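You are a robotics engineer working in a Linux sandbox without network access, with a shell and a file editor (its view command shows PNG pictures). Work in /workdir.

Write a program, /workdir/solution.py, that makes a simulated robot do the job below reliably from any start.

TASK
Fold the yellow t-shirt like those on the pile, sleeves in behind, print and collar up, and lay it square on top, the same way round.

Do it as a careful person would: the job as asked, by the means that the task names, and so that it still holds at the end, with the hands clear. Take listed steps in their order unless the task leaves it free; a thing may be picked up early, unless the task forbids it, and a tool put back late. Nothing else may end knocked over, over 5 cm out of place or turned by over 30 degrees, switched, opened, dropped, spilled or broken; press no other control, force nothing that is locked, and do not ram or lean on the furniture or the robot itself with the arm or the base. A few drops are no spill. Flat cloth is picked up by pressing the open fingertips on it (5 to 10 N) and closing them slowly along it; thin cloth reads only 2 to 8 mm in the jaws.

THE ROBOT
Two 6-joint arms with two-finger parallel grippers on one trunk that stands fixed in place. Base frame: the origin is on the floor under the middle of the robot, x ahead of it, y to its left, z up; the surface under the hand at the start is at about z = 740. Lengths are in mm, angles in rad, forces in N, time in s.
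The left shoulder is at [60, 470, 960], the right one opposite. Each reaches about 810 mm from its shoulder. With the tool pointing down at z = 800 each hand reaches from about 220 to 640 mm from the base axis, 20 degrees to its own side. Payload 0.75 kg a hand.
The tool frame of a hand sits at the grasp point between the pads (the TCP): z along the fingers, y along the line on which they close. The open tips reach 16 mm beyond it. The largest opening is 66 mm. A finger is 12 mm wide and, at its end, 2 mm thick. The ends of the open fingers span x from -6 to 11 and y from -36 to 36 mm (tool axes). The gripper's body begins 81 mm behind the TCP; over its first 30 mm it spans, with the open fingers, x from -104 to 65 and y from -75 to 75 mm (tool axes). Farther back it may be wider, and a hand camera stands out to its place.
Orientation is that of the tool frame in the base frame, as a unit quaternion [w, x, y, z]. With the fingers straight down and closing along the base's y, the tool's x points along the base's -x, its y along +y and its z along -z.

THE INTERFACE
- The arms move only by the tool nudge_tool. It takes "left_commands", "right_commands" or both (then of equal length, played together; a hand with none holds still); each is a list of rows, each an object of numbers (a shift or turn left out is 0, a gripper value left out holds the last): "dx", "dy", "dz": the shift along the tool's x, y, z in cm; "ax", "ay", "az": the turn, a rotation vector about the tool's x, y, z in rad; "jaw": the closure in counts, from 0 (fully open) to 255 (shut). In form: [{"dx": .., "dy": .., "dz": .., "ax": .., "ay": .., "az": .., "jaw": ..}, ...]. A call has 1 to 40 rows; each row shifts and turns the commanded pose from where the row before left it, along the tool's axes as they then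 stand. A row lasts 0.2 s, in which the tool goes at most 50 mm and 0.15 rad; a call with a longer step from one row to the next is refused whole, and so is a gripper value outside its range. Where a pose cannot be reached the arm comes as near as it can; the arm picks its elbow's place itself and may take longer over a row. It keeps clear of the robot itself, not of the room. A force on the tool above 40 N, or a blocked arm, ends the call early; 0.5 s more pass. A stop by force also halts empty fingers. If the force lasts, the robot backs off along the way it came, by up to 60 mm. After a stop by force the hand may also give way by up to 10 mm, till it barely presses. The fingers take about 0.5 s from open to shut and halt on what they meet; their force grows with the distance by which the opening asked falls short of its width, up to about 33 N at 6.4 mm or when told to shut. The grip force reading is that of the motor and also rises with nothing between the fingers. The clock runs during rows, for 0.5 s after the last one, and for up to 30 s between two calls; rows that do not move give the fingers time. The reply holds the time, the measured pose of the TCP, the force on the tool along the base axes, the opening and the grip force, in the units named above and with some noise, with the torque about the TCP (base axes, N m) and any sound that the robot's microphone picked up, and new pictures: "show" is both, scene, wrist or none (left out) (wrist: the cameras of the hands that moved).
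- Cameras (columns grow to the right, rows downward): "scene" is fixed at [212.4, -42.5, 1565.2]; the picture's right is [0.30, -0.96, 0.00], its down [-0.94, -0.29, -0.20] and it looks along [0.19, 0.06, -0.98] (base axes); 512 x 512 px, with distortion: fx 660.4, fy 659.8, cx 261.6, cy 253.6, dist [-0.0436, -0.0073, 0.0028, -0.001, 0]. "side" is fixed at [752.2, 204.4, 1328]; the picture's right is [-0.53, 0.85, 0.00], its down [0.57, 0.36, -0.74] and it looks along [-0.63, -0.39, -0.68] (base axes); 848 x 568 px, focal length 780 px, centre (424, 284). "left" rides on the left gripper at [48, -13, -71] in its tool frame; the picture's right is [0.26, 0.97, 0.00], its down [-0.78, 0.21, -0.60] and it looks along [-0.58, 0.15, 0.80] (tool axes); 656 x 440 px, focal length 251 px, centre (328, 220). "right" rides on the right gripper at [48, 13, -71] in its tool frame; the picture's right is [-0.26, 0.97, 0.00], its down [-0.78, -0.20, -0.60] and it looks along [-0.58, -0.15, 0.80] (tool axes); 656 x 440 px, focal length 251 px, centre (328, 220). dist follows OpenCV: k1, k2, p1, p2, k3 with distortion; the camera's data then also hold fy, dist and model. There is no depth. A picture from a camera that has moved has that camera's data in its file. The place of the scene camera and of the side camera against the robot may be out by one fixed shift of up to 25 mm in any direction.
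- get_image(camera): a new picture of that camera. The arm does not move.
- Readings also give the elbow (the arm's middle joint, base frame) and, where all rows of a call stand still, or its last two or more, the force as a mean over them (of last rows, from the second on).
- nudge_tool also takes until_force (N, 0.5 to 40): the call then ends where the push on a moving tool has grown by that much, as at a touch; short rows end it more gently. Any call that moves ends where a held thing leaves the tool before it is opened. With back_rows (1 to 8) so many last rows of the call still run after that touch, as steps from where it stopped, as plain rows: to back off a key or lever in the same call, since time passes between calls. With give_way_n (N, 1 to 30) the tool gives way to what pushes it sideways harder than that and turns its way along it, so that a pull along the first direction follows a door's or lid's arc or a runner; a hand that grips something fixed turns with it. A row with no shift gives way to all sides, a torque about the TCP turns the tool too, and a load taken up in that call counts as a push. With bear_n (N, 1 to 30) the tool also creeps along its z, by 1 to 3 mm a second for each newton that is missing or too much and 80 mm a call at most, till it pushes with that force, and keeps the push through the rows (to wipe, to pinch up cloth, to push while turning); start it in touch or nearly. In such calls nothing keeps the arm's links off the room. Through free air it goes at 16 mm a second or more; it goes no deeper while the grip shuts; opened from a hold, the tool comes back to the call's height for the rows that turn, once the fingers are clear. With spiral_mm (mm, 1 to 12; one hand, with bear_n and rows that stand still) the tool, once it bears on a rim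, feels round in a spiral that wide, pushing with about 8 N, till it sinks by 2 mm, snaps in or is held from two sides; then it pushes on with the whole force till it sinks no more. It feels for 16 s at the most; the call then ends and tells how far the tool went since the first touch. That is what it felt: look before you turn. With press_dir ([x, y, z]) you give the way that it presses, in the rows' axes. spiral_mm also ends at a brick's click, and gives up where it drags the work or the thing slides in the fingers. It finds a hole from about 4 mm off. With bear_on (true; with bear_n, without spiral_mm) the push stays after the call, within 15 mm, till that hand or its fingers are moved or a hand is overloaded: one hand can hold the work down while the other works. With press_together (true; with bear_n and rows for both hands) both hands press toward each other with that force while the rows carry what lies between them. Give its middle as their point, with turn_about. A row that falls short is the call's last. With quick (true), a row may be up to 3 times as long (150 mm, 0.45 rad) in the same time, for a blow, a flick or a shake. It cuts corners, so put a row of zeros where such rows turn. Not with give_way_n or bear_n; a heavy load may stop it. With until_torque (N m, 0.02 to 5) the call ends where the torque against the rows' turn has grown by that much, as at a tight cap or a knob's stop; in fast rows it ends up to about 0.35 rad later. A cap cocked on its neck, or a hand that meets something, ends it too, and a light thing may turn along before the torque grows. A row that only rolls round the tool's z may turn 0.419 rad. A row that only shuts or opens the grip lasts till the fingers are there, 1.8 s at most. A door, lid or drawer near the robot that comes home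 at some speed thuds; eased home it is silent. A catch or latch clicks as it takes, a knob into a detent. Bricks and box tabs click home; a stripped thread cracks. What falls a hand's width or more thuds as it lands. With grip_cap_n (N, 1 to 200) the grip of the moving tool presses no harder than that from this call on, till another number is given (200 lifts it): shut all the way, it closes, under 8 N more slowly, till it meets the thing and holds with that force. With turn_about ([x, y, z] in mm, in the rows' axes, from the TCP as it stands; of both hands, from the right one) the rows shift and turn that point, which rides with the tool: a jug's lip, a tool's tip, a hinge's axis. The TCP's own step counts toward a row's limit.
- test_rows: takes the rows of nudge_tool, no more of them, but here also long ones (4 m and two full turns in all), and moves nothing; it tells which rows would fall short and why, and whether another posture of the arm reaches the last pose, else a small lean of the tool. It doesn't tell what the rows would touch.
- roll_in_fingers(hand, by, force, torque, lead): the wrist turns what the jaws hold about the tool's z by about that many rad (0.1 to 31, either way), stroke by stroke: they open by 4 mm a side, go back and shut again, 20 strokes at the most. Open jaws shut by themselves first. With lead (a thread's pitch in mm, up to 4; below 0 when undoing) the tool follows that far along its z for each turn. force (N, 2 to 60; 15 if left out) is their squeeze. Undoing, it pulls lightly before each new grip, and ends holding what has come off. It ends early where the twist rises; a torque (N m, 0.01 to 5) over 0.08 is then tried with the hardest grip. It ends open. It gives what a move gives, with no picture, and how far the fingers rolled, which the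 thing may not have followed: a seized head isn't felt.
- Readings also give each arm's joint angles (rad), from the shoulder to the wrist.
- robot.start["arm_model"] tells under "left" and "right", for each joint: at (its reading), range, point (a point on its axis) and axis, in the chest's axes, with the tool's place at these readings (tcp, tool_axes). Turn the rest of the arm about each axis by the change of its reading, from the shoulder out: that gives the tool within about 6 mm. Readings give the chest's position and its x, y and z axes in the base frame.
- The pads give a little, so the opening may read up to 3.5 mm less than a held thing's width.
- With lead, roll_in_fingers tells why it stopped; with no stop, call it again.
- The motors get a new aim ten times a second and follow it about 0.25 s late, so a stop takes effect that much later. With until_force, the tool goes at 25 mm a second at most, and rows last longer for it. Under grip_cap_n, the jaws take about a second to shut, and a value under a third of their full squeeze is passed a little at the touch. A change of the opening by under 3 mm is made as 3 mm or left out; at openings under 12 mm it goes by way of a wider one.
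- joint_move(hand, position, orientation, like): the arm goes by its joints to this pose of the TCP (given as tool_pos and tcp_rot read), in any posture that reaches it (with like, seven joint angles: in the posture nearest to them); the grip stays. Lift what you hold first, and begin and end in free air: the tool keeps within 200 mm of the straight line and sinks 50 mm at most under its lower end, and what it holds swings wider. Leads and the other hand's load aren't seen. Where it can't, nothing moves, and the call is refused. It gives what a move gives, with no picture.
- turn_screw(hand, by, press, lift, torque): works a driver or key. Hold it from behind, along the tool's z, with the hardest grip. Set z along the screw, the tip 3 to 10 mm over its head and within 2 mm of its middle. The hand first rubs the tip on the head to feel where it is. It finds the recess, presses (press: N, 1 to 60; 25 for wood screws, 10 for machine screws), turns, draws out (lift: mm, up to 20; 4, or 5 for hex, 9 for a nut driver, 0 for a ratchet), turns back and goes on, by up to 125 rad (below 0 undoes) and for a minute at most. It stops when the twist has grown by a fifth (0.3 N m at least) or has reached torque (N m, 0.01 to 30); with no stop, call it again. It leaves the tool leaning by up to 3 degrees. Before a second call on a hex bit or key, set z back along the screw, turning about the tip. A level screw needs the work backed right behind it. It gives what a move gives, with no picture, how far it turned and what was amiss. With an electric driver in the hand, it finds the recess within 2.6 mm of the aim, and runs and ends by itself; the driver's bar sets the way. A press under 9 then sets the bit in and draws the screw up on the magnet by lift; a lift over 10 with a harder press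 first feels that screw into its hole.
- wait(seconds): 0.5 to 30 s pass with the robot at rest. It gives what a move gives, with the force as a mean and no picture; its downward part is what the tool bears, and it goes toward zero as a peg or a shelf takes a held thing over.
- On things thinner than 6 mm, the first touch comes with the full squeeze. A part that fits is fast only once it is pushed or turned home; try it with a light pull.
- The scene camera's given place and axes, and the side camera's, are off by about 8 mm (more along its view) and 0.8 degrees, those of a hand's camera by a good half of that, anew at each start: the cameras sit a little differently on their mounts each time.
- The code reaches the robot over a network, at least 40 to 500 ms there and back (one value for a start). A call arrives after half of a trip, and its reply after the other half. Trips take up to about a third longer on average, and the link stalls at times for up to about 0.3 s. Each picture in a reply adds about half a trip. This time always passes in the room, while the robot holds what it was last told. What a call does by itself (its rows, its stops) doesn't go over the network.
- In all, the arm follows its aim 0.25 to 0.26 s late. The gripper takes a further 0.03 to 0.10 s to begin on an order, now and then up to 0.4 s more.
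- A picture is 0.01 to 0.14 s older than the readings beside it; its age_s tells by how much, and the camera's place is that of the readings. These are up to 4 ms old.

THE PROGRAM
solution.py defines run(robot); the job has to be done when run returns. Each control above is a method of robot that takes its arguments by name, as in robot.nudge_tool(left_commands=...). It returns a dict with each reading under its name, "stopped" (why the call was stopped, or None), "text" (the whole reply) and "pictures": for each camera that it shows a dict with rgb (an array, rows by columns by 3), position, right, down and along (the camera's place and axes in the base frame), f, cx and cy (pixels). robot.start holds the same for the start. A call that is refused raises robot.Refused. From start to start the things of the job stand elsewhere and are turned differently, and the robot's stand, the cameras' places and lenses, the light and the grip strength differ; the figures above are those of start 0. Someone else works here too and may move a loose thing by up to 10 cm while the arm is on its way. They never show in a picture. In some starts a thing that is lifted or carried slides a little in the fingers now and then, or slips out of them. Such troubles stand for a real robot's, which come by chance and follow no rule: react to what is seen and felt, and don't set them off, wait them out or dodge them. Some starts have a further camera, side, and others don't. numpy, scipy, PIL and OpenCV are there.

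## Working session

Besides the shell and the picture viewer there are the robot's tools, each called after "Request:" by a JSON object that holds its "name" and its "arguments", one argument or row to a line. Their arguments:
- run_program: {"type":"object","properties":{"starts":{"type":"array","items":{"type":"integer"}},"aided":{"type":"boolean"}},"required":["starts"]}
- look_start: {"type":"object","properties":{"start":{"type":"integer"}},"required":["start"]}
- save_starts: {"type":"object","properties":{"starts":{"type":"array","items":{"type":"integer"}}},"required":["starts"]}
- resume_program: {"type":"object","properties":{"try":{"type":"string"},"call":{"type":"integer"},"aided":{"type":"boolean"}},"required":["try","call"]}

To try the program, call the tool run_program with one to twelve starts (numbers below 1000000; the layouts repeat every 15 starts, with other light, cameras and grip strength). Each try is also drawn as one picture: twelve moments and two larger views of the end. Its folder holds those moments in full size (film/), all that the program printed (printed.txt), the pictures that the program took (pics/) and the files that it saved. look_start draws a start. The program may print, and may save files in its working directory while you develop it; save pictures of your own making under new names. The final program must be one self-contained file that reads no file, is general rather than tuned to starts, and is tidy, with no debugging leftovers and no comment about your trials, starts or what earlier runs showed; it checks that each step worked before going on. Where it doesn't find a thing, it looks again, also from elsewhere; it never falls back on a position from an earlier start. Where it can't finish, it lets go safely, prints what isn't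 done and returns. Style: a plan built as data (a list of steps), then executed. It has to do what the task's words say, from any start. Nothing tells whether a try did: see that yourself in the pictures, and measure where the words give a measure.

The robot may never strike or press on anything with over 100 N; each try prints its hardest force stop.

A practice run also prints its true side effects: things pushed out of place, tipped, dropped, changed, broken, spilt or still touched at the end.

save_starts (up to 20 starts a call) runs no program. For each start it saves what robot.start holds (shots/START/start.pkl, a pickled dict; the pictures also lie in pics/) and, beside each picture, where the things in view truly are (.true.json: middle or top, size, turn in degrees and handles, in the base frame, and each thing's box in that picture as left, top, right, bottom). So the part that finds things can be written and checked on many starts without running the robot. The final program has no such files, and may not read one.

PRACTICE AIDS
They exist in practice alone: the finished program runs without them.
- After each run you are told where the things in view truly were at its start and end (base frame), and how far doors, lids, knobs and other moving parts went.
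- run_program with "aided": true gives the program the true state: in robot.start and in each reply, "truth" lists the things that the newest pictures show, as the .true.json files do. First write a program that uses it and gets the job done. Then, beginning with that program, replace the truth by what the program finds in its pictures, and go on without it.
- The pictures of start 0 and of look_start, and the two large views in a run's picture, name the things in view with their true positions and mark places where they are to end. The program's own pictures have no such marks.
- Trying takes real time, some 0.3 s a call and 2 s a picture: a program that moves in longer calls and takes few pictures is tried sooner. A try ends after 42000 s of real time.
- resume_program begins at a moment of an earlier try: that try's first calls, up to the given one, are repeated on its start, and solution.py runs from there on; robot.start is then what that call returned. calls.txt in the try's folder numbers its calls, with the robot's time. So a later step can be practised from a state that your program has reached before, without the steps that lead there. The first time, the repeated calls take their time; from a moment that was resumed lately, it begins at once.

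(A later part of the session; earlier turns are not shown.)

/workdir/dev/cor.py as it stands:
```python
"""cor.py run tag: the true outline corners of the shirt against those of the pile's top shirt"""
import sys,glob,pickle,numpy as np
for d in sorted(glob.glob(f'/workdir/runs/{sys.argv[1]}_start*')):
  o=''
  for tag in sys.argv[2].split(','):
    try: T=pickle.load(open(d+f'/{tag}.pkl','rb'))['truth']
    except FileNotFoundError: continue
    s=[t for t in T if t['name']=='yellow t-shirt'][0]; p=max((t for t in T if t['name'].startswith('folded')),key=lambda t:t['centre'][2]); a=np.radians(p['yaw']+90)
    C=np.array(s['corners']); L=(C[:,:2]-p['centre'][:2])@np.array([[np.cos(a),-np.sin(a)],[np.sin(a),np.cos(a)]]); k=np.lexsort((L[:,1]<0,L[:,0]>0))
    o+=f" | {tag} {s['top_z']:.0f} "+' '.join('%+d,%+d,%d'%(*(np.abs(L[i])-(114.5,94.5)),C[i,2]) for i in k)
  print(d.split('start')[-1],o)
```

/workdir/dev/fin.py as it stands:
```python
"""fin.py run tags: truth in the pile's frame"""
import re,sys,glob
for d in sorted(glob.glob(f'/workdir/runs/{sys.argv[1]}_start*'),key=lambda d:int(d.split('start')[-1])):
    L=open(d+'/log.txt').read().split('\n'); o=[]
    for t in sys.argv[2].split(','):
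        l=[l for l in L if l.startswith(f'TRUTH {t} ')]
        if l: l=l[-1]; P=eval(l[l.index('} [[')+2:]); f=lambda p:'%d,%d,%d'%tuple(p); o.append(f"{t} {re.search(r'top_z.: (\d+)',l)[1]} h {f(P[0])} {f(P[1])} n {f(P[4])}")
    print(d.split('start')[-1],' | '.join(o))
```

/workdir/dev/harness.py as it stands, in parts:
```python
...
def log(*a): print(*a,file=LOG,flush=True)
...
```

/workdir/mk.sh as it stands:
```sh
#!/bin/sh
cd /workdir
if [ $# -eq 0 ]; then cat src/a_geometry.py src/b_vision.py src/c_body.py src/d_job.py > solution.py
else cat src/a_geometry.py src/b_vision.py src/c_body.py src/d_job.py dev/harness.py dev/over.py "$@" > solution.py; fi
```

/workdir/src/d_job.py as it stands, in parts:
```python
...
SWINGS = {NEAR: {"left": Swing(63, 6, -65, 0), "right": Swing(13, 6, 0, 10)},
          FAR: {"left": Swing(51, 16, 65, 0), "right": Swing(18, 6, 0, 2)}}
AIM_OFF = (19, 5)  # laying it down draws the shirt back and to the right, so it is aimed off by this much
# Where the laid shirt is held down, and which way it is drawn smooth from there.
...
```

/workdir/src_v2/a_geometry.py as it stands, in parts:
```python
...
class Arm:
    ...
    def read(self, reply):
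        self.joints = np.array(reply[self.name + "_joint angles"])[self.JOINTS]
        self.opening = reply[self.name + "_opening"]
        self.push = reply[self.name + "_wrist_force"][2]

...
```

```bash
cd /workdir; python3 dev/sheet.py 034 mid 4 330; python3 dev/cor.py 034 end,mid; grep -H "SHOWN\|Gave\|Broke" runs/034_*/log.txt runs/034_*/printed.txt | sed 's/runs.034_start//;s/.log.txt//' | paste - - - 
```

```text
345  | end 876 -32,-9,843 -82,-12,819 -40,+7,814 -10,-29,816 | mid 835 +3,-5,817 -13,+0,814 -26,-3,807 -18,-29,823
346  | end 847 -2,-1,826 -9,+4,826 -26,-5,820 -13,-32,809 | mid 836 +5,+0,812 +0,+5,813 -30,-7,824 -23,-23,811
347  | end 851 -17,-9,827 -31,+11,828 -18,-18,810 -7,-14,815 | mid 837 -9,-9,812 -22,+16,816 -21,-17,813 -11,-9,820
348  | end 866 -10,-7,833 -33,+4,844 -33,-7,820 -14,-21,804 | mid 835 +0,-7,817 -8,+10,807 -30,-13,811 -15,-22,804
349  | end 850 -13,-10,827 -27,+16,821 -9,-21,801 -16,+6,809 | mid 836 -7,-11,819 -24,+19,803 -8,-20,803 -23,+12,806
350  | end 857 -22,-9,841 -33,+12,826 -11,-24,810 -14,+11,779 | mid 836 -7,-5,821 -10,+4,809 -21,-17,812 -14,+9,777
351  | end 844 -26,-5,830 -20,+7,824 -10,-29,810 -5,-18,810 | mid 841 -19,-7,823 -15,+8,809 -17,-22,808 -6,-18,812
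353  | end 859 -7,-16,840 -26,+9,822 -20,-26,810 -13,-4,815 | mid 837 +7,-13,812 -10,+11,815 -20,-26,809 -14,-5,817
355  | end 849 -7,-9,830 -27,+12,828 -31,+0,814 -16,-16,807 | mid 835 +4,-10,820 -17,+14,812 -31,+0,814 -16,-17,807
357  | end 855 -11,-5,832 -20,+9,816 -27,-15,808 -10,-26,814 | mid 839 -1,-4,823 -6,+0,815 -29,-12,811 -19,-21,817
358  | end 846 -14,-3,826 -16,+0,827 -17,-4,808 -19,-5,808 | mid 838 -3,-4,812 -4,+1,817 -18,-4,809 -27,+0,811
359  | end 844 -1,-14,827 -19,+9,827 -20,-12,817 -12,-14,804 | mid 835 +4,-16,818 -13,+13,812 -26,-11,821 -12,-13,805
345:SHOWN end 0.52	345:SHOWN mid 0.96	345:SHOWN neat 0.96
346:SHOWN end 0.95	346:SHOWN mid 0.96	346:SHOWN neat 0.96
347:SHOWN end 0.9	347:SHOWN mid 0.95	347:SHOWN neat 0.95
348:SHOWN end 0.87	348:SHOWN mid 0.96	348:SHOWN neat 0.96
349:SHOWN end 0.96	349:SHOWN mid 0.97	349:SHOWN neat 0.97
350:SHOWN end 0.91	350:SHOWN mid 0.96	350:SHOWN neat 0.96
351:SHOWN end 0.92	351:SHOWN mid 0.93	351:SHOWN neat 0.93
353:SHOWN end 0.85	353:SHOWN mid 0.96	353:SHOWN neat 0.96
355:SHOWN end 0.92	355:SHOWN mid 1.0	355:SHOWN neat 1.0
357:SHOWN end 0.96	357:SHOWN mid 0.98	357:SHOWN neat 0.98
358:SHOWN end 0.99	358:SHOWN mid 0.99	358:SHOWN neat 0.99
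359:SHOWN end 0.99	359:SHOWN mid 0.97	359:SHOWN neat 0.97
```

View /workdir/tmp/m.png

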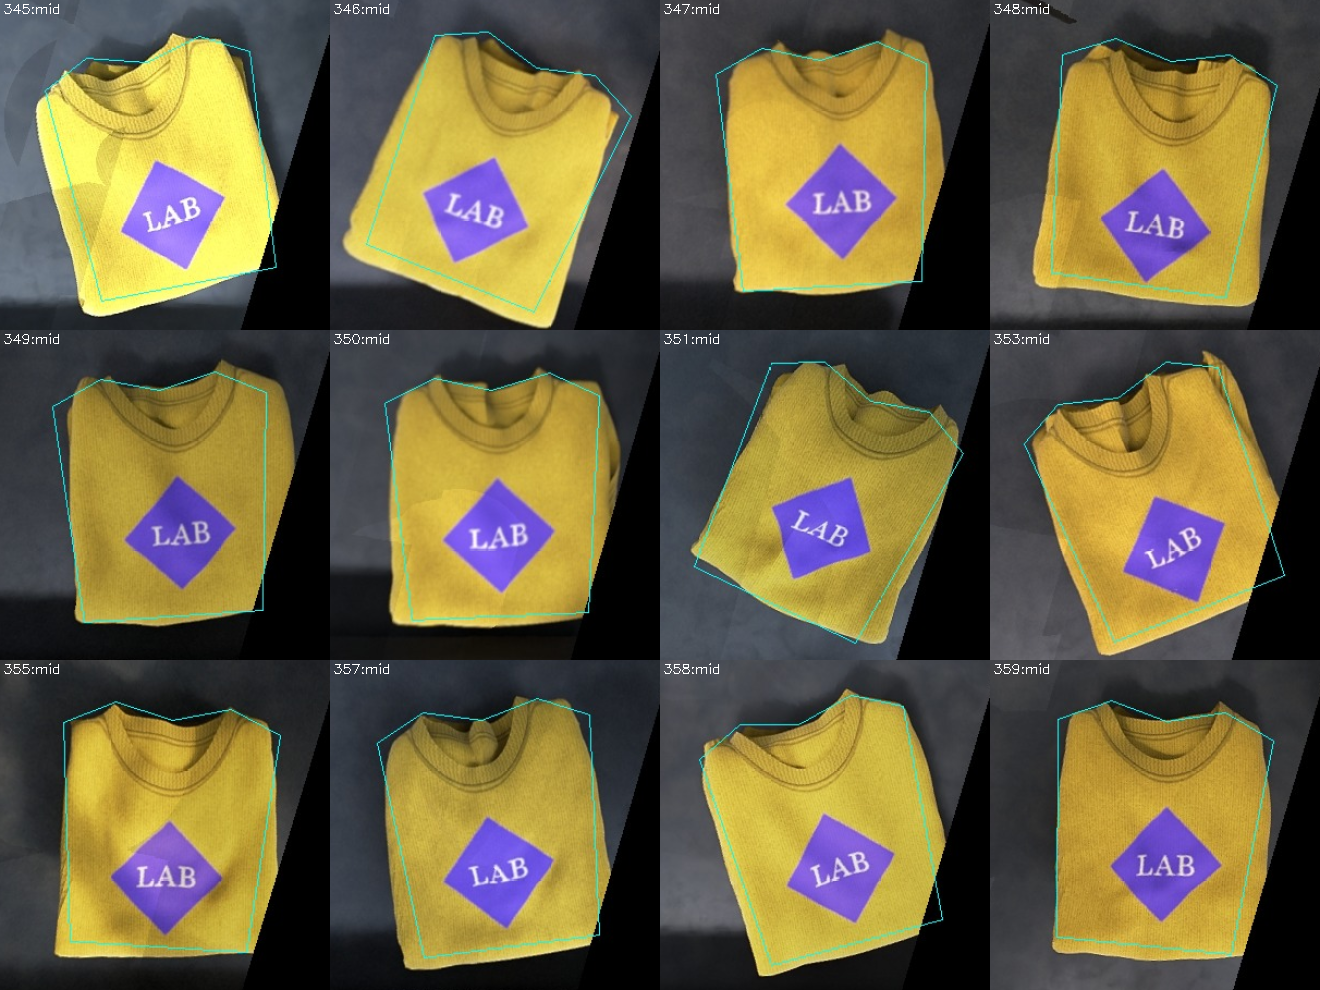

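```bash
cd /workdir; python3 dev/fin.py 034 half,F2,end,mid; python3 dev/n2.py 034 mid 2>&1 | head -20; python3 - <<'E'
import cv2,numpy as np
ims=[]
for s in (350,349,353,347):
    im=cv2.imread(f'/workdir/runs/034_start{s}/film.png'); print(im.shape)
E
ls runs/034_start350/film; cat dev/n2.py
```

```text
345 half 783 h 212,-41,747 203,27,744 n 200,-2,742 | F2 866 h 206,60,805 212,-10,808 n 212,23,809 | end 876 h 206,59,806 211,-11,809 n 209,21,805 | mid 835 h 206,58,808 212,-12,809 n 202,22,806
346 half 783 h 200,-18,747 181,48,747 n 198,-2,742 | F2 868 h 193,56,809 183,-42,808 n 200,3,804 | end 847 h 192,56,809 183,-41,808 n 200,3,804 | mid 836 h 190,57,809 181,-45,809 n 194,3,804
347 half 778 h 208,-20,745 199,49,747 n 207,5,742 | F2 862 h 211,50,810 214,-43,811 n 215,-6,804 | end 851 h 210,49,810 213,-43,812 n 214,-6,804 | mid 837 h 209,49,810 211,-45,812 n 211,-9,804
348 half 779 h 216,-27,743 209,31,745 n 201,1,742 | F2 871 h 200,27,807 208,-43,812 n 201,-6,808 | end 866 h 200,27,807 207,-42,812 n 199,-6,811 | mid 835 h 198,29,807 207,-41,812 n 193,-11,817
349 half 777 h 205,-21,744 195,45,746 n 202,-8,742 | F2 863 h 216,61,806 215,-71,812 n 210,-7,804 | end 850 h 216,61,806 215,-71,812 n 211,-8,804 | mid 836 h 220,64,811 215,-71,813 n 207,-7,804
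350 half 776 h 215,-25,745 193,42,747 n 211,-3,742 | F2 873 h 210,38,810 206,-101,773 n 212,0,804 | end 857 h 209,38,810 208,-98,773 n 212,0,804 | mid 836 h 208,37,809 208,-97,772 n 207,5,804
351 half 783 h 209,-13,743 198,36,744 n 203,10,742 | F2 861 h 212,28,807 208,-34,811 n 220,-5,815 | end 844 h 212,28,807 207,-33,812 n 220,-5,816 | mid 841 h 212,29,807 208,-34,813 n 218,-4,818
353 half 782 h 211,-33,745 206,36,746 n 200,-7,742 | F2 866 h 207,37,814 210,-93,814 n 199,-5,818 | end 859 h 207,36,815 209,-92,815 n 198,-8,824 | mid 837 h 206,37,815 208,-92,817 n 196,-1,826
355 half 776 h 215,-28,744 204,47,756 n 200,4,742 | F2 862 h 208,48,810 221,-59,809 n 209,6,808 | end 849 h 208,48,811 221,-58,810 n 208,4,811 | mid 835 h 208,48,810 221,-58,811 n 205,1,811
357 half 778 h 215,-19,745 172,66,750 n 208,-6,742 | F2 871 h 195,28,811 184,-56,823 n 199,14,810 | end 855 h 194,29,811 183,-56,823 n 201,11,811 | mid 839 h 194,28,812 178,-59,822 n 200,5,814
358 half 776 h 213,-41,749 196,52,746 n 205,4,742 | F2 863 h 215,82,810 212,-42,817 n 206,5,804 | end 846 h 216,81,811 211,-42,817 n 206,5,804 | mid 838 h 215,82,813 210,-40,811 n 209,7,806
359 half 778 h 210,-38,746 201,26,744 n 208,1,742 | F2 871 h 201,78,806 200,-34,812 n 211,4,804 | end 844 h 201,78,808 200,-33,812 n 211,4,804 | mid 835 h 201,78,808 199,-33,812 n 207,6,804
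345 mid u [ -9 223] 15:-94..98 40:-94..97 100:-88..99 180:-82..104 w [192, 191, 187, 186]
346 mid u [-12 211] 15:-98..100 40:-95..100 100:-90..99 180:-86..93 w [198, 195, 189, 179]
347 mid u [ -3 227] 15:-107..87 40:-108..85 100:-101..89 180:-94..84 w [194, 193, 190, 178]
348 mid u [ -7 215] 15:-106..93 40:-102..96 100:-96..93 180:-92..91 w [199, 198, 189, 183]
349 mid u [ -4 225] 15:-102..87 40:-112..86 100:-110..86 180:-111..83 w [189, 198, 196, 194]
350 mid u [ -6 218] 15:-104..93 40:-107..93 100:-105..92 180:-102..85 w [197, 200, 197, 187]
351 mid u [ -1 221] 15:-100..84 40:-99..85 100:-96..86 180:-90..80 w [184, 184, 182, 170]
353 mid u [ -9 214] 15:-98..93 40:-101..92 100:-100..93 180:-103..90 w [191, 193, 193, 193]
355 mid u [ -8 220] 15:-106..90 40:-103..90 100:-98..92 180:-93..88 w [196, 193, 190, 181]
357 mid u [ -8 220] 15:-101..94 40:-98..98 100:-93..98 180:-89..89 w [195, 196, 191, 178]
358 mid u [ -7 222] 15:-99..92 40:-99..92 100:-96..96 180:-95..96 w [191, 191, 192, 191]
359 mid u [-10 221] 15:-108..82 40:-109..83 100:-100..87 180:-89..88 w [190, 192, 187, 177]
(1000, 1280, 3)
(1000, 1280, 3)
(1000, 1280, 3)
(1000, 1280, 3)
00_0s.png
01_30s.png
02_76s.png
03_102s.png
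04_136s.png
05_179s.png
06_240s.png
07_293s.png
08_377s.png
09_446s.png
10_523s.png
11_596s.png
"""visual hull of the laid shirt: half widths at stations along the pile"""
exec(open('/workdir/dev/n1.py').read().split("if __name__")[0])
def hull(vs,F,z0,z1):
    u,v=np.meshgrid(np.arange(-40,270,1.),np.arange(-140,141,1.),indexing='ij'); xy=F.world(np.stack([u,v],-1)); occ=np.zeros(u.shape,bool)
    for z in np.arange(z0,z1+1,4):
        P=np.dstack([xy,np.full(u.shape,z)]); ok=np.ones(u.shape,bool)
        for w in vs:
            px=w.pixels(P).astype(np.float32); m=cv2.morphologyEx(w.yellow|w.purple,cv2.MORPH_CLOSE,np.ones((5,5),np.uint8))
            c=cv2.remap(m.astype(np.float32),px,None,1); k=cv2.remap((1-w.hidden).astype(np.float32),px,None,1)>.99; ok&=~(k&(c<.5))
        occ|=ok
    return occ
if __name__=='__main__':
  ims=[]
  for name,vs,old in cases(sys.argv[1],sys.argv[2].split(',')):
    o=hull(vs,old.box.frame,old.top+18,old.top+26); n,lab,st,_=cv2.connectedComponentsWithStats(o.astype(np.uint8)); o=lab==lab[150,140]
    ext=lambda r:(np.flatnonzero(r)[[0,-1]] if r.any() else np.array([0,0]))
    print(name,'u',ext(o[:,70:210].any(1))-40,' '.join('%d:%d..%d'%(u,*(ext(o[u+40])-140)) for u in (15,40,100,180)),'w',[int(np.ptp(ext(o[u+40]))) for u in (15,40,100,180)])
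```

View /workdir/runs/034_start350/film.png

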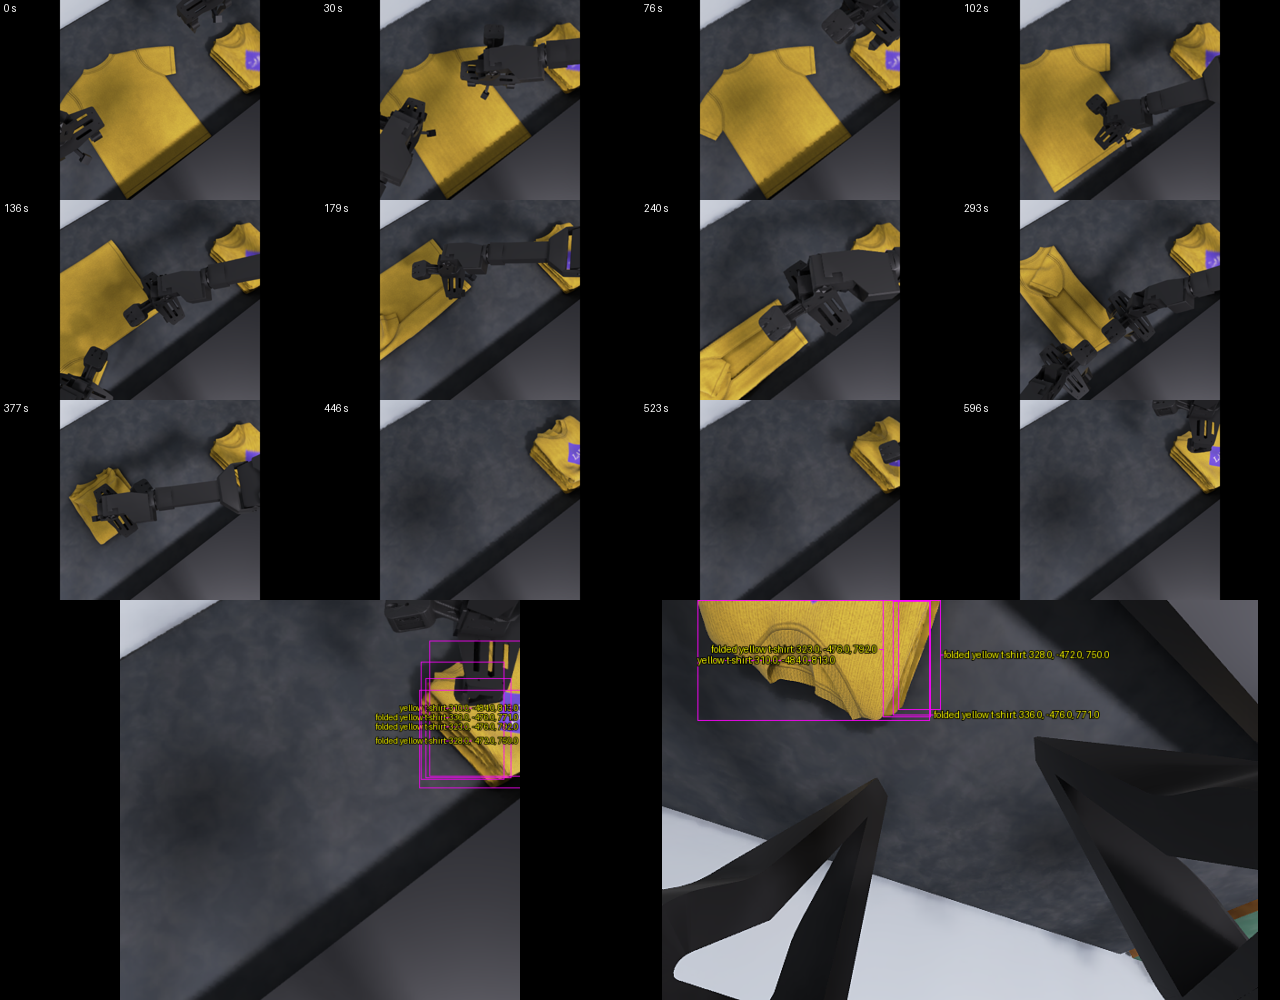

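```bash
cd /workdir; cat > dev/flap.py <<'E'
"""hem corners before and after laying"""
import re,sys,glob,numpy as np
np.set_printoptions(precision=2,suppress=True,linewidth=200)
R=[]
for run in sys.argv[1:]:
  for d in sorted(glob.glob(f'/workdir/runs/{run}_start*')):
    L=open(d+'/log.txt').read().split('\n'); T={}
    for t in('foldA','foldB','back','half','end'):
        l=[l for l in L if l.startswith(f'TRUTH {t} ')]
        if l: T[t]=np.array(eval(l[-1][l[-1].index('} [[')+2:]))
    if 'end' not in T or 'half' not in T: continue
    b,h,e=T['back'],T['half'],T['end']
    ch=[l for l in L if l.startswith('CHECK half')][-1]; box=list(map(float,re.findall(r'-?\d+\.?\d*',ch[ch.rindex('['):])))
    R.append([int(run),int(d.split('start')[-1]),-b[0,1],b[1,1],-h[0,1],h[1,1],h[0,0],h[1,0],h[4,0],*box,e[0,1],-e[1,1],e[0,2],e[1,2],e[4,1]])
R=np.array(R); names='run st b0 b1 h0 h1 hu0 hu1 nu len wid flare e0 e1 z0 z1 nv'.split()
print(' '.join('%4s'%n for n in names))
for r in R:
    if max(r[12:14])>=75 or min(r[14:16])<800: print(' '.join('%4d'%x for x in r))
for run in np.unique(R[:,0]): k=R[:,0]==run; print(' '.join('%4d'%x for x in R[k].mean(0)),'| sd',R[k][:,12:14].std(0).round())
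Y=np.c_[R[:,12],R[:,13],R[:,12]+R[:,13]]
for i in range(2,12): print(names[i],np.array([np.corrcoef(R[:,i],y)[0,1] for y in Y.T]))
print(len(R),np.corrcoef(R[:,12],R[:,13])[0,1])
E
python3 dev/flap.py 018 027 031 032 033 034; cat dev/x3.py | head -50; cat dev/mks.py dev/seq.py
```

```text
 run   st   b0   b1   h0   h1  hu0  hu1   nu  len  wid flare   e0   e1   z0   z1   nv
  18  106   26   17   34   62  211  171  201  222  190   13   30   82  810  821  -23
  27  210   12   16    9   21  199  198  211  222  189    9   36   82  817  806    1
  27  214   22   21   10   77  205  180  206  222  190   12   16   78  812  813  -18
  27  217   25   22   16   36  203  193  210  227  191  -14   64  107  810  753  -12
  27  221   28   24   26   59  207  180  203  228  190   25   32   80  809  812   -5
  31  311   29   22   27   31  208  188  211  231  193   10   65   79  796  806   -1
  32  326   29   28   34   59  205  173  201  225  191    0   71   76  804  815  -10
  33  330   25   18   47   20  215  202  206  218  189   15  113    7  781  808   33
  33  342   22   18    9   31  209  204  212  226  191   16   59   44  798  811   -9
  33  344   22   23   25   33  214  203  206  220  193   14   48   93  816  811   -8
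  34  350   31   22   25   42  215  193  211  223  191   14   38   98  810  773    0
  34  353   27   34   33   36  211  206  200  214  193   10   36   92  815  815   -8
  34  358   23   28   41   52  213  196  205  218  190   13   81   42  811  817    5
  34  359   20   23   38   26  210  201  208  223  190   -3   78   33  808  812    4
  18  111   26   21   33   33  208  187  204  222  193    9   41   32  814  816    0 | sd [13. 21.]
  27  216   22   19   17   47  202  185  208  224  191    7   39   63  810  804   -5 | sd [13. 22.]
  31  306   24   23   27   36  212  194  202  223  190    9   50   36  810  813    1 | sd [11. 20.]
  32  321   23   23   32   34  209  193  204  221  189   12   37   37  810  812    0 | sd [21. 20.]
  33  336   25   21   27   47  208  192  204  221  188    5   48   51  807  811    0 | sd [23. 21.]
  34  351   25   25   27   42  210  196  203  219  190   10   49   51  809  809    1 | sd [18. 24.]
b0 [ 0.03 -0.07 -0.04]
b1 [0.07 0.2  0.21]
h0 [ 0.29 -0.29 -0.07]
h1 [-0.08  0.5   0.37]
hu0 [ 0.13 -0.04  0.04]
hu1 [ 0.19 -0.26 -0.11]
nu [0.   0.15 0.13]
len [0.11 0.21 0.24]
wid [0.08 0.07 0.11]
flare [-0.17 -0.19 -0.26]
71 -0.05175629548532343
def spread(j,uv,way,op,z,force=None):
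    b=j.body; arm=b.arms['right']; box,top,_=j.pile; xy=box.frame.world(uv)
    p=arm.eased(pose(xy,top+z,arm.yaw_near(xy,box.frame.yaw+way+90)))
    b.travel({'right':shifted(p,z=60)},op,clear=top+90)
    b.follow({'right':[shifted(p,z=h) for h in (34,19,6,0,0)]},piece=3,step=14)
    b.hold(['right'],list(np.linspace(op,OPEN,6)[1:])+[OPEN]); b.shift(['right'],z=60)
def go(j):
    b=j.body; box,top,_=j.pile; W=box.frame.world
    for group in V['groups']:
        for g in group:
            if not isinstance(g[1],tuple): spread(j,*g); continue
            a,c,z0,z1,*op=g
            for side in (1,-1):
                b.stroke('right',W((a[0],a[1]*side)),W((c[0],c[1]*side)),top+z0,top+z1,*op)
                if not a[1] and not c[1]: break
        pano(b,'end',box,top); tlog(b,'end',box.frame)
"""mks.py run 'starts' exp.py 'settings' -> solution.py that goes on after the lay step's check"""
import sys,re,pickle,base64,zlib
run,starts,exp=sys.argv[1:4]; ST=[]
for s in starts.split():
    d=f'/workdir/runs/{run}_start{s}'; x=pickle.load(open(d+'/end.pkl','rb')); L=open(d+'/log.txt').read().split('\n'); k=max(i for i,l in enumerate(L) if l=='STEP pile2')
    nums=lambda s:list(map(float,re.findall(r'-?\d+\.?\d*',s.replace('float64','').replace('pile2',''))))
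    ST.append(dict(arms=x['arms'],mounts=x['mounts'],pile=nums([l for l in L[k:] if l.startswith('pile ')][0]))); print(s,'resume at',x['calls'])
src=''.join(open('/workdir/'+f).read() for f in ['src/a_geometry.py','src/b_vision.py','src/c_body.py','src/d_job.py','dev/harness.py','dev/over.py',exp])
src+=f'''
import base64,zlib
STS=pickle.loads(zlib.decompress(base64.b64decode({base64.b64encode(zlib.compress(pickle.dumps(ST)))!r})))
def run(robot):
    V.update({sys.argv[4] if len(sys.argv)>4 else {}}); log(V)
    ST=min(STS,key=lambda s:np.abs(s['arms']['right']['joints']-np.array(robot.start['right_joint angles'])[Arm.JOINTS]).sum())
    b=Body.__new__(Body); b.robot=Spy(robot); b.mounts=ST['mounts']; b.arms={{}}
    for h,a in ST['arms'].items(): m=b.arms[h]=Arm.__new__(Arm); m.__dict__.update(a); m.read(robot.start)
    box=lambda n:Box(Frame.placing((n[3]/2,0),n[:2],n[2]),*n[3:6])
    j=Job.__new__(Job); JOB.append(j); j.body=b; j.map=None
    p=ST['pile']; j.pile=Pile(box(p),p[6],Patch(np.array(p[7:9]),p[9])); j.tag='neat'; j.pviews=[]
    go(j)
'''
open('/workdir/solution.py','w').write(src)
"""seq.py dirs -> all 'end' pictures of each in a row, and the truth"""
import sys,glob,re,cv2,numpy as np
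rows=[]; W=240
for p in sys.argv[1:]:
  for d in sorted(glob.glob(f'/workdir/runs/{p}*')):
    ims=[cv2.resize(cv2.imread(f)[25:-25,25:-25],(W,W),interpolation=cv2.INTER_AREA) for f in sorted(glob.glob(d+'/s*_end.jpg'))]
    for i,im in enumerate(ims): cv2.putText(im,d.split('/')[-1].replace('start','')+f':{i}',(3,13),0,.45,(255,255,255),1)
    rows+=ims; o=[]
    for l in open(d+'/log.txt'):
        if l.startswith('TRUTH end '): P=eval(l[l.index('} [[')+2:]); f=lambda p:'%d,%d,%d'%tuple(p); o.append(f"{re.search(r'top_z.: (\d+)',l)[1]} h {f(P[0])} {f(P[1])} n {f(P[4])}")
    print(d.split('/')[-1],' | '.join(o))
while len(rows)%6: rows.append(rows[0]*0)
cv2.imwrite('/workdir/tmp/m.png',np.vstack([np.hstack(rows[k:k+6]) for k in range(0,len(rows),6)]))
```

```bash
cd /workdir; sed -i 's/^AIM_OFF = (19, 5)/AIM_OFF = (26, 7)/' src/d_job.py; cat > dev/v35.py <<'E'
VARIANTS={k:dict(taper=13 if i%2 else 7) for i,k in enumerate([0,1,2,4,5,6,7,8,9,10,11,12,13,3])}
def setup(v):
    t=v.get('taper',7)
    for side in SWINGS:
        s=SWINGS[side]['right']; SWINGS[side]['right']=s._replace(short=s.short-2*t,drift=s.drift-0.45*t)
E
./mk.sh dev/v35.py; NW=6 timeout 500 python3 dev/fake.py 5 2>&1 | tail -8
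```

```text
5 time 410 warnings 4
    ('left', 'short', 7, ((570.0), (250.0), (820.0), (-120.0), (-0.0), (0.0)))
    ('right', 'short', 13, ((560.0), (-70.0), (770.0), (90.0), (-0.0), (20.0)))
    ('right', 'short', 8, ((550.0), (-70.0), (770.0), (90.0), (-0.0), (20.0)))
    ('right', 'short', 8, ((560.0), (-70.0), (780.0), (90.0), (0.0), (20.0)))
```

Request:
{"name": "run_program", "arguments": {
  "starts": [360,361,362,364,365,366,367,368,369,370,371,372],
  "aided": true
}}

```text
start 360: the program ran to its end; ended at 517 s after 352 calls; force stops 0; side effects: none; picture: runs/035_start360/film.png
truly, at the start (base frame, mm): yellow t-shirt middle [450.0, 47.0, 742.0], its own corners (two of the hem, then the upper outer ends) [[217.0, -118.0, 742.0], [220.0, 215.0, 742.0], [567.0, 298.0, 743.0], [563.0, -207.0, 743.0]], the middle of its top edge [653.0, 45.0, 742.0], 100% lying open; folded yellow t-shirt middle [393.0, -441.0, 792.0], turned -79.0 degrees; folded yellow t-shirt middle [405.0, -435.0, 771.0], turned -78.0 degrees; folded yellow t-shirt middle [398.0, -431.0, 750.0], turned -81.0 degrees
truly, at the end (base frame, mm): yellow t-shirt middle [378.0, -440.0, 815.0], its own corners (two of the hem, then the upper outer ends) [[482.0, -370.0, 809.0], [497.0, -458.0, 818.0], [400.0, -409.0, 826.0], [410.0, -475.0, 811.0]], the middle of its top edge [475.0, -415.0, 808.0], 27% lying open; folded yellow t-shirt middle [393.0, -441.0, 792.0], turned -79.0 degrees; folded yellow t-shirt middle [405.0, -435.0, 771.0], turned -78.0 degrees; folded yellow t-shirt middle [398.0, -431.0, 750.0], turned -81.0 degrees

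start 361: the program ran to its end; ended at 493 s after 394 calls; force stops 0; side effects: none; picture: runs/035_start361/film.png
truly, at the start (base frame, mm): yellow t-shirt middle [427.0, -38.0, 742.0], its own corners (two of the hem, then the upper outer ends) [[200.0, -210.0, 742.0], [192.0, 123.0, 742.0], [536.0, 217.0, 743.0], [548.0, -288.0, 743.0]], the middle of its top edge [630.0, -33.0, 742.0], 100% lying open; folded yellow t-shirt middle [373.0, -454.0, 792.0], turned -113.0 degrees; folded yellow t-shirt middle [380.0, -459.0, 771.0], turned -112.0 degrees; folded yellow t-shirt middle [376.0, -449.0, 750.0], turned -114.0 degrees
truly, at the end (base frame, mm): yellow t-shirt middle [507.0, 8.0, 747.0], its own corners (two of the hem, then the upper outer ends) [[286.0, 6.0, 755.0], [296.0, 3.0, 749.0], [606.0, -18.0, 754.0], [614.0, 53.0, 759.0]], the middle of its top edge [707.0, 2.0, 742.0], 49% lying open; folded yellow t-shirt middle [373.0, -454.0, 792.0], turned -113.0 degrees; folded yellow t-shirt middle [380.0, -459.0, 771.0], turned -112.0 degrees; folded yellow t-shirt middle [376.0, -449.0, 750.0], turned -114.0 degrees
Broke off the step 'fold the hem up to the collar': the fingers do not get hold of the cloth.
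Broke off the step 'fold the hem up to the collar': the fingers do not get hold of the cloth.
Broke off the step 'fold the hem up to the collar': the fingers do not get hold of the cloth.
Broke off the step 'fold the hem up to the collar': the fingers do not get hold of the cloth.
Gave up: the step's check keeps failing. Not done: fold the hem up to the collar; look at the pile again; lay the shirt on the pile; smooth it out; leave it neat, with no crease in the print.

start 362: the program ran to its end; ended at 668 s after 350 calls; force stops 0; side effects: none; picture: runs/035_start362/film.png
truly, at the start (base frame, mm): yellow t-shirt middle [441.0, -34.0, 742.0], its own corners (two of the hem, then the upper outer ends) [[199.0, -184.0, 742.0], [221.0, 148.0, 742.0], [573.0, 210.0, 743.0], [538.0, -293.0, 743.0]], the middle of its top edge [643.0, -47.0, 742.0], 100% lying open; folded yellow t-shirt middle [368.0, -488.0, 792.0], turned -88.0 degrees; folded yellow t-shirt middle [380.0, -488.0, 771.0], turned -87.0 degrees; folded yellow t-shirt middle [373.0, -484.0, 750.0], turned -89.0 degrees
truly, at the end (base frame, mm): yellow t-shirt middle [361.0, -482.0, 816.0], its own corners (two of the hem, then the upper outer ends) [[450.0, -440.0, 808.0], [453.0, -508.0, 809.0], [398.0, -451.0, 834.0], [395.0, -512.0, 820.0]], the middle of its top edge [465.0, -459.0, 810.0], 28% lying open; folded yellow t-shirt middle [367.0, -488.0, 792.0], turned -88.0 degrees; folded yellow t-shirt middle [380.0, -488.0, 771.0], turned -87.0 degrees; folded yellow t-shirt middle [373.0, -484.0, 750.0], turned -89.0 degrees

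start 364: the program ran to its end; ended at 564 s after 342 calls; force stops 0; side effects: none; picture: runs/035_start364/film.png
truly, at the start (base frame, mm): yellow t-shirt middle [470.0, 106.0, 742.0], its own corners (two of the hem, then the upper outer ends) [[233.0, -53.0, 742.0], [244.0, 280.0, 742.0], [593.0, 354.0, 743.0], [576.0, -150.0, 743.0]], the middle of its top edge [673.0, 99.0, 742.0], 100% lying open; folded yellow t-shirt middle [351.0, -304.0, 792.0], turned -88.0 degrees; folded yellow t-shirt middle [364.0, -303.0, 771.0], turned -87.0 degrees; folded yellow t-shirt middle [357.0, -300.0, 750.0], turned -89.0 degrees
truly, at the end (base frame, mm): yellow t-shirt middle [340.0, -303.0, 817.0], its own corners (two of the hem, then the upper outer ends) [[418.0, -273.0, 806.0], [420.0, -300.0, 806.0], [381.0, -262.0, 834.0], [376.0, -348.0, 824.0]], the middle of its top edge [444.0, -295.0, 804.0], 26% lying open; folded yellow t-shirt middle [351.0, -304.0, 792.0], turned -88.0 degrees; folded yellow t-shirt middle [364.0, -303.0, 771.0], turned -87.0 degrees; folded yellow t-shirt middle [357.0, -300.0, 750.0], turned -89.0 degrees

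start 365: the program ran to its end; ended at 567 s after 356 calls; force stops 0; side effects: none; picture: runs/035_start365/film.png
truly, at the start (base frame, mm): yellow t-shirt middle [414.0, -38.0, 742.0], its own corners (two of the hem, then the upper outer ends) [[180.0, -201.0, 742.0], [185.0, 132.0, 742.0], [533.0, 212.0, 743.0], [525.0, -292.0, 743.0]], the middle of its top edge [617.0, -42.0, 742.0], 100% lying open; folded yellow t-shirt middle [323.0, -476.0, 792.0], turned -89.0 degrees; folded yellow t-shirt middle [336.0, -476.0, 771.0], turned -88.0 degrees; folded yellow t-shirt middle [328.0, -472.0, 750.0], turned -90.0 degrees
truly, at the end (base frame, mm): yellow t-shirt middle [314.0, -480.0, 815.0], its own corners (two of the hem, then the upper outer ends) [[396.0, -442.0, 811.0], [409.0, -532.0, 811.0], [350.0, -460.0, 823.0], [346.0, -525.0, 813.0]], the middle of its top edge [426.0, -487.0, 804.0], 28% lying open; folded yellow t-shirt middle [323.0, -476.0, 792.0], turned -89.0 degrees; folded yellow t-shirt middle [336.0, -476.0, 771.0], turned -88.0 degrees; folded yellow t-shirt middle [328.0, -472.0, 750.0], turned -90.0 degrees

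start 366: the program ran to its end; ended at 523 s after 358 calls; force stops 0; side effects: none; picture: runs/035_start366/film.png
truly, at the start (base frame, mm): yellow t-shirt middle [427.0, -68.0, 742.0], its own corners (two of the hem, then the upper outer ends) [[196.0, -235.0, 742.0], [195.0, 98.0, 742.0], [542.0, 184.0, 743.0], [542.0, -320.0, 743.0]], the middle of its top edge [630.0, -68.0, 742.0], 100% lying open; folded yellow t-shirt middle [437.0, -528.0, 792.0], turned -115.0 degrees; folded yellow t-shirt middle [443.0, -531.0, 771.0], turned -114.0 degrees; folded yellow t-shirt middle [440.0, -522.0, 750.0], turned -117.0 degrees
truly, at the end (base frame, mm): yellow t-shirt middle [430.0, -529.0, 817.0], its own corners (two of the hem, then the upper outer ends) [[516.0, -548.0, 809.0], [495.0, -583.0, 813.0], [485.0, -522.0, 835.0], [441.0, -582.0, 820.0]], the middle of its top edge [533.0, -580.0, 822.0], 28% lying open; folded yellow t-shirt middle [436.0, -528.0, 792.0], turned -115.0 degrees; folded yellow t-shirt middle [443.0, -531.0, 771.0], turned -114.0 degrees; folded yellow t-shirt middle [440.0, -522.0, 750.0], turned -117.0 degrees

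start 367: the program ran to its end; ended at 547 s after 376 calls; force stops 0; side effects: none; picture: runs/035_start367/film.png
truly, at the start (base frame, mm): yellow t-shirt middle [436.0, 70.0, 742.0], its own corners (two of the hem, then the upper outer ends) [[205.0, -97.0, 742.0], [204.0, 236.0, 742.0], [550.0, 323.0, 743.0], [552.0, -182.0, 743.0]], the middle of its top edge [639.0, 71.0, 742.0], 100% lying open; folded yellow t-shirt middle [334.0, -373.0, 792.0], turned -111.0 degrees; folded yellow t-shirt middle [342.0, -379.0, 771.0], turned -110.0 degrees; folded yellow t-shirt middle [338.0, -370.0, 750.0], turned -113.0 degrees
truly, at the end (base frame, mm): yellow t-shirt middle [333.0, -355.0, 814.0], its own corners (two of the hem, then the upper outer ends) [[424.0, -356.0, 809.0], [433.0, -411.0, 813.0], [374.0, -332.0, 826.0], [350.0, -402.0, 812.0]], the middle of its top edge [439.0, -383.0, 812.0], 28% lying open; folded yellow t-shirt middle [334.0, -373.0, 792.0], turned -111.0 degrees; folded yellow t-shirt middle [342.0, -379.0, 771.0], turned -110.0 degrees; folded yellow t-shirt middle [338.0, -370.0, 750.0], turned -113.0 degrees
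!! ['follow', 'follow', 'move'] stopped in row 6 (right hand): the held thing left the tool; the commanded pose is now the
Broke off the step 'fold the far side and sleeve in': the cloth slipped out of the fingers.

start 368: the program ran to its end; ended at 489 s after 356 calls; force stops 0; side effects: none; picture: runs/035_start368/film.png
truly, at the start (base frame, mm): yellow t-shirt middle [439.0, 106.0, 742.0], its own corners (two of the hem, then the upper outer ends) [[205.0, -57.0, 742.0], [211.0, 276.0, 742.0], [559.0, 356.0, 743.0], [549.0, -149.0, 743.0]], the middle of its top edge [642.0, 102.0, 742.0], 100% lying open; folded yellow t-shirt middle [465.0, -332.0, 792.0], turned -69.0 degrees; folded yellow t-shirt middle [476.0, -333.0, 771.0], turned -68.0 degrees; folded yellow t-shirt middle [469.0, -328.0, 750.0], turned -70.0 degrees
truly, at the end (base frame, mm): yellow t-shirt middle [453.0, -334.0, 817.0], its own corners (two of the hem, then the upper outer ends) [[517.0, -247.0, 804.0], [548.0, -328.0, 813.0], [461.0, -291.0, 826.0], [495.0, -364.0, 821.0]], the middle of its top edge [549.0, -283.0, 809.0], 27% lying open; folded yellow t-shirt middle [465.0, -333.0, 792.0], turned -69.0 degrees; folded yellow t-shirt middle [476.0, -333.0, 771.0], turned -68.0 degrees; folded yellow t-shirt middle [469.0, -328.0, 750.0], turned -70.0 degrees

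start 369: the program ran to its end; ended at 511 s after 364 calls; force stops 0; side effects: none; picture: runs/035_start369/film.png
truly, at the start (base frame, mm): yellow t-shirt middle [429.0, 23.0, 742.0], its own corners (two of the hem, then the upper outer ends) [[181.0, -117.0, 742.0], [217.0, 214.0, 742.0], [569.0, 261.0, 742.0], [515.0, -240.0, 743.0]], the middle of its top edge [631.0, 1.0, 742.0], 100% lying open; folded yellow t-shirt middle [339.0, -400.0, 792.0], turned -69.0 degrees; folded yellow t-shirt middle [350.0, -401.0, 771.0], turned -68.0 degrees; folded yellow t-shirt middle [342.0, -396.0, 750.0], turned -70.0 degrees
truly, at the end (base frame, mm): yellow t-shirt middle [328.0, -400.0, 816.0], its own corners (two of the hem, then the upper outer ends) [[403.0, -351.0, 810.0], [420.0, -419.0, 812.0], [347.0, -356.0, 837.0], [371.0, -423.0, 816.0]], the middle of its top edge [436.0, -351.0, 828.0], 28% lying open; folded yellow t-shirt middle [339.0, -400.0, 792.0], turned -69.0 degrees; folded yellow t-shirt middle [350.0, -401.0, 771.0], turned -68.0 degrees; folded yellow t-shirt middle [342.0, -396.0, 750.0], turned -70.0 degrees
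differs 2

start 370: the program ran to its end; ended at 503 s after 346 calls; force stops 0; side effects: none; picture: runs/035_start370/film.png
truly, at the start (base frame, mm): yellow t-shirt middle [447.0, 139.0, 742.0], its own corners (two of the hem, then the upper outer ends) [[228.0, -43.0, 742.0], [204.0, 289.0, 742.0], [544.0, 399.0, 743.0], [580.0, -104.0, 743.0]], the middle of its top edge [649.0, 154.0, 742.0], 100% lying open; folded yellow t-shirt middle [399.0, -294.0, 792.0], turned -95.0 degrees; folded yellow t-shirt middle [409.0, -300.0, 771.0], turned -94.0 degrees; folded yellow t-shirt middle [403.0, -296.0, 750.0], turned -96.0 degrees
truly, at the end (base frame, mm): yellow t-shirt middle [388.0, -289.0, 816.0], its own corners (two of the hem, then the upper outer ends) [[480.0, -249.0, 813.0], [471.0, -325.0, 812.0], [421.0, -256.0, 826.0], [425.0, -334.0, 814.0]], the middle of its top edge [503.0, -285.0, 820.0], 28% lying open; folded yellow t-shirt middle [399.0, -294.0, 792.0], turned -95.0 degrees; folded yellow t-shirt middle [409.0, -300.0, 771.0], turned -94.0 degrees; folded yellow t-shirt middle [403.0, -296.0, 750.0], turned -96.0 degrees

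start 371: the program ran to its end; ended at 483 s after 349 calls; force stops 0; side effects: none; picture: runs/035_start371/film.png
truly, at the start (base frame, mm): yellow t-shirt middle [459.0, 93.0, 742.0], its own corners (two of the hem, then the upper outer ends) [[229.0, -75.0, 742.0], [227.0, 258.0, 742.0], [572.0, 346.0, 743.0], [576.0, -159.0, 743.0]], the middle of its top edge [662.0, 94.0, 742.0], 100% lying open; folded yellow t-shirt middle [421.0, -396.0, 792.0], turned -105.0 degrees; folded yellow t-shirt middle [430.0, -405.0, 771.0], turned -103.0 degrees; folded yellow t-shirt middle [425.0, -396.0, 750.0], turned -106.0 degrees
truly, at the end (base frame, mm): yellow t-shirt middle [408.0, -395.0, 815.0], its own corners (two of the hem, then the upper outer ends) [[501.0, -368.0, 807.0], [496.0, -447.0, 812.0], [444.0, -377.0, 834.0], [433.0, -442.0, 812.0]], the middle of its top edge [522.0, -408.0, 804.0], 28% lying open; folded yellow t-shirt middle [421.0, -396.0, 792.0], turned -105.0 degrees; folded yellow t-shirt middle [430.0, -405.0, 771.0], turned -103.0 degrees; folded yellow t-shirt middle [425.0, -396.0, 750.0], turned -106.0 degrees

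start 372: the program ran to its end; ended at 522 s after 357 calls; force stops 0; side effects: none; picture: runs/035_start372/film.png
truly, at the start (base frame, mm): yellow t-shirt middle [437.0, 91.0, 742.0], its own corners (two of the hem, then the upper outer ends) [[192.0, -55.0, 742.0], [222.0, 277.0, 742.0], [574.0, 331.0, 743.0], [525.0, -169.0, 742.0]], the middle of its top edge [639.0, 72.0, 742.0], 100% lying open; folded yellow t-shirt middle [352.0, -349.0, 792.0], turned -84.0 degrees; folded yellow t-shirt middle [365.0, -345.0, 771.0], turned -83.0 degrees; folded yellow t-shirt middle [358.0, -342.0, 750.0], turned -86.0 degrees
truly, at the end (base frame, mm): yellow t-shirt middle [343.0, -341.0, 816.0], its own corners (two of the hem, then the upper outer ends) [[421.0, -295.0, 808.0], [428.0, -344.0, 811.0], [384.0, -290.0, 829.0], [394.0, -380.0, 821.0]], the middle of its top edge [455.0, -320.0, 824.0], 28% lying open; folded yellow t-shirt middle [352.0, -349.0, 792.0], turned -84.0 degrees; folded yellow t-shirt middle [365.0, -345.0, 771.0], turned -83.0 degrees; folded yellow t-shirt middle [358.0, -342.0, 750.0], turned -86.0 degrees
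```

```bash
cd /workdir; head -qn1 runs/035_*/log.txt | tr '\n' ' '; echo; python3 dev/sheet.py 035 back,half,mid 12 130; python3 dev/fin.py 035 back,half,mid; python3 dev/n2.py 035 mid;  sed -n '/STEP half/,$p' runs/035_start361/log.txt | grep "pinch l\|local\|CHECK" | head -12 | cut -c1-250
```

```text
0 {'taper': 7} 1 {'taper': 13} 2 {'taper': 7} 4 {'taper': 13} 5 {'taper': 7} 6 {'taper': 13} 7 {'taper': 7} 8 {'taper': 13} 9 {'taper': 7} 10 {'taper': 13} 11 {'taper': 7} 12 {'taper': 13} 
360 back 767 h 8,-19,759 25,13,755 n 433,-11,742 | half 773 h 215,-19,742 194,35,745 n 208,-3,742 | mid 841 h 217,52,809 215,-37,818 n 202,9,808
361 back 768 h 4,-2,756 14,-7,749 n 425,-14,742 | half 768 h 4,-4,755 14,-7,749 n 425,-14,742
362 back 767 h 2,-12,757 22,13,757 n 427,-18,742 | half 787 h 194,-18,745 170,61,750 n 211,-7,742 | mid 846 h 199,43,808 198,-25,809 n 212,23,810
364 back 771 h 8,2,764 19,1,749 n 428,-12,742 | half 779 h 185,0,746 171,0,758 n 213,-3,742 | mid 847 h 180,26,806 180,-1,806 n 204,3,804
365 back 772 h 12,-9,750 20,9,757 n 429,-10,742 | half 780 h 196,-32,746 184,20,746 n 215,-1,742 | mid 837 h 187,33,811 196,-58,811 n 215,-13,804
366 back 768 h 6,1,757 20,3,750 n 425,-4,742 | half 780 h 184,7,747 172,15,746 n 214,3,742 | mid 847 h 193,19,809 189,-22,813 n 222,-3,822
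367 back 767 h 5,-9,757 11,15,756 n 428,-3,742 | half 786 h 183,-15,744 192,-2,744 n 202,0,742 | mid 839 h 189,43,809 216,-6,813 n 212,23,812
368 back 769 h 9,0,757 20,-4,748 n 430,-13,742 | half 780 h 199,-7,747 177,38,749 n 204,-6,742 | mid 841 h 190,58,804 190,-29,813 n 207,13,809
369 back 775 h 5,-15,759 17,14,757 n 430,-16,742 | half 782 h 189,-25,744 167,63,750 n 213,-6,742 | mid 847 h 183,20,810 173,-49,812 n 213,8,828
370 back 768 h 11,-5,758 29,6,750 n 431,-8,742 | half 780 h 193,-26,745 164,43,750 n 213,1,742 | mid 842 h 197,51,813 192,-26,812 n 222,16,820
371 back 766 h -2,-6,761 13,15,757 n 421,-12,742 | half 781 h 189,-7,743 168,51,749 n 206,-4,742 | mid 842 h 175,40,807 188,-38,812 n 204,6,804
372 back 767 h 9,6,761 23,-4,748 n 426,-11,742 | half 775 h 191,0,744 185,12,746 n 218,-1,742 | mid 844 h 186,42,808 186,-7,811 n 216,13,824
360 mid u [ -4 225] 15:-95..96 40:-96..96 100:-90..100 180:-90..99 w [191, 192, 190, 189]
362 mid u [ -2 228] 15:-63..90 40:-96..96 100:-88..101 180:-81..96 w [153, 192, 189, 177]
364 mid u [ -7 231] 15:-81..90 40:-103..89 100:-91..90 180:-84..82 w [171, 192, 181, 166]
365 mid u [ -5 225] 15:-102..91 40:-100..89 100:-97..85 180:-97..81 w [193, 189, 182, 178]
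366 mid u [  1 225] 15:-98..85 40:-100..86 100:-97..83 180:-96..86 w [183, 186, 180, 182]
367 mid u [ -5 234] 15:-66..104 40:-95..105 100:-86..110 180:-78..108 w [170, 200, 196, 186]
368 mid u [ -7 224] 15:-89..83 40:-97..84 100:-91..90 180:-82..93 w [172, 181, 181, 175]
369 mid u [ -6 227] 15:-84..91 40:-100..92 100:-92..96 180:-80..88 w [175, 192, 188, 168]
370 mid u [ -9 221] 15:-94..92 40:-95..94 100:-89..98 180:-86..96 w [186, 189, 187, 182]
371 mid u [ -8 228] 15:-106..87 40:-105..85 100:-97..87 180:-92..81 w [193, 190, 184, 173]
372 mid u [ -7 229] 15:-80..93 40:-87..93 100:-85..100 180:-84..102 w [173, 180, 185, 186]
half local [ 8.6 12.1] -4.3
half local [ -2.9 -11.6] -3.1
#200 t=255 w=776 fold_in_half>grab>pinch l [299.7  84.6 744.8 -93.7   6.8 -24.9] e[ 3.4 -1.8  7. ] Fz10.9 o0.0 | r [289.8 -63.  742.8  87.3   9.1  23.8] e[ 2.6 -5.8  7. ] Fz6.8 o1.5
half local [ 9.5 14.3] -6.0
#212 t=270 w=953 fold_in_half>grab>pinch l [303.8  87.8 744.  -94.9   6.1 -24.7] e[3.6 0.  7. ] Fz12.0 o0.0
half local [10.1 14.7] -6.3
#224 t=286 w=1131 fold_in_half>grab>pinch l [307.7  88.3 744.2 -95.3   5.5 -24.8] e[ 1.4 -2.   7. ] Fz8.4 o0.0
CHECK half False (array([505.8,  12.9]), 0.8) [449.9 170.4  50.3]
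CHECK back True (array([505.8,  12.9]), 0.8) [449.9 170.4  50.3]
half local [ 9.8 14.6] -5.6
half local [  0.9 -13.1] 1.9
#253 t=322 w=1322 fold_in_half>grab>pinch l [299.7  90.6 744.1 -94.7   6.2 -24.9] e[ 4.2 -1.8  7. ] Fz8.6 o0.0 | r [293.1 -67.5 742.9  92.7   6.8  24.5] e[ 0.5 -7.1  7. ] Fz8.9 o1.1
```

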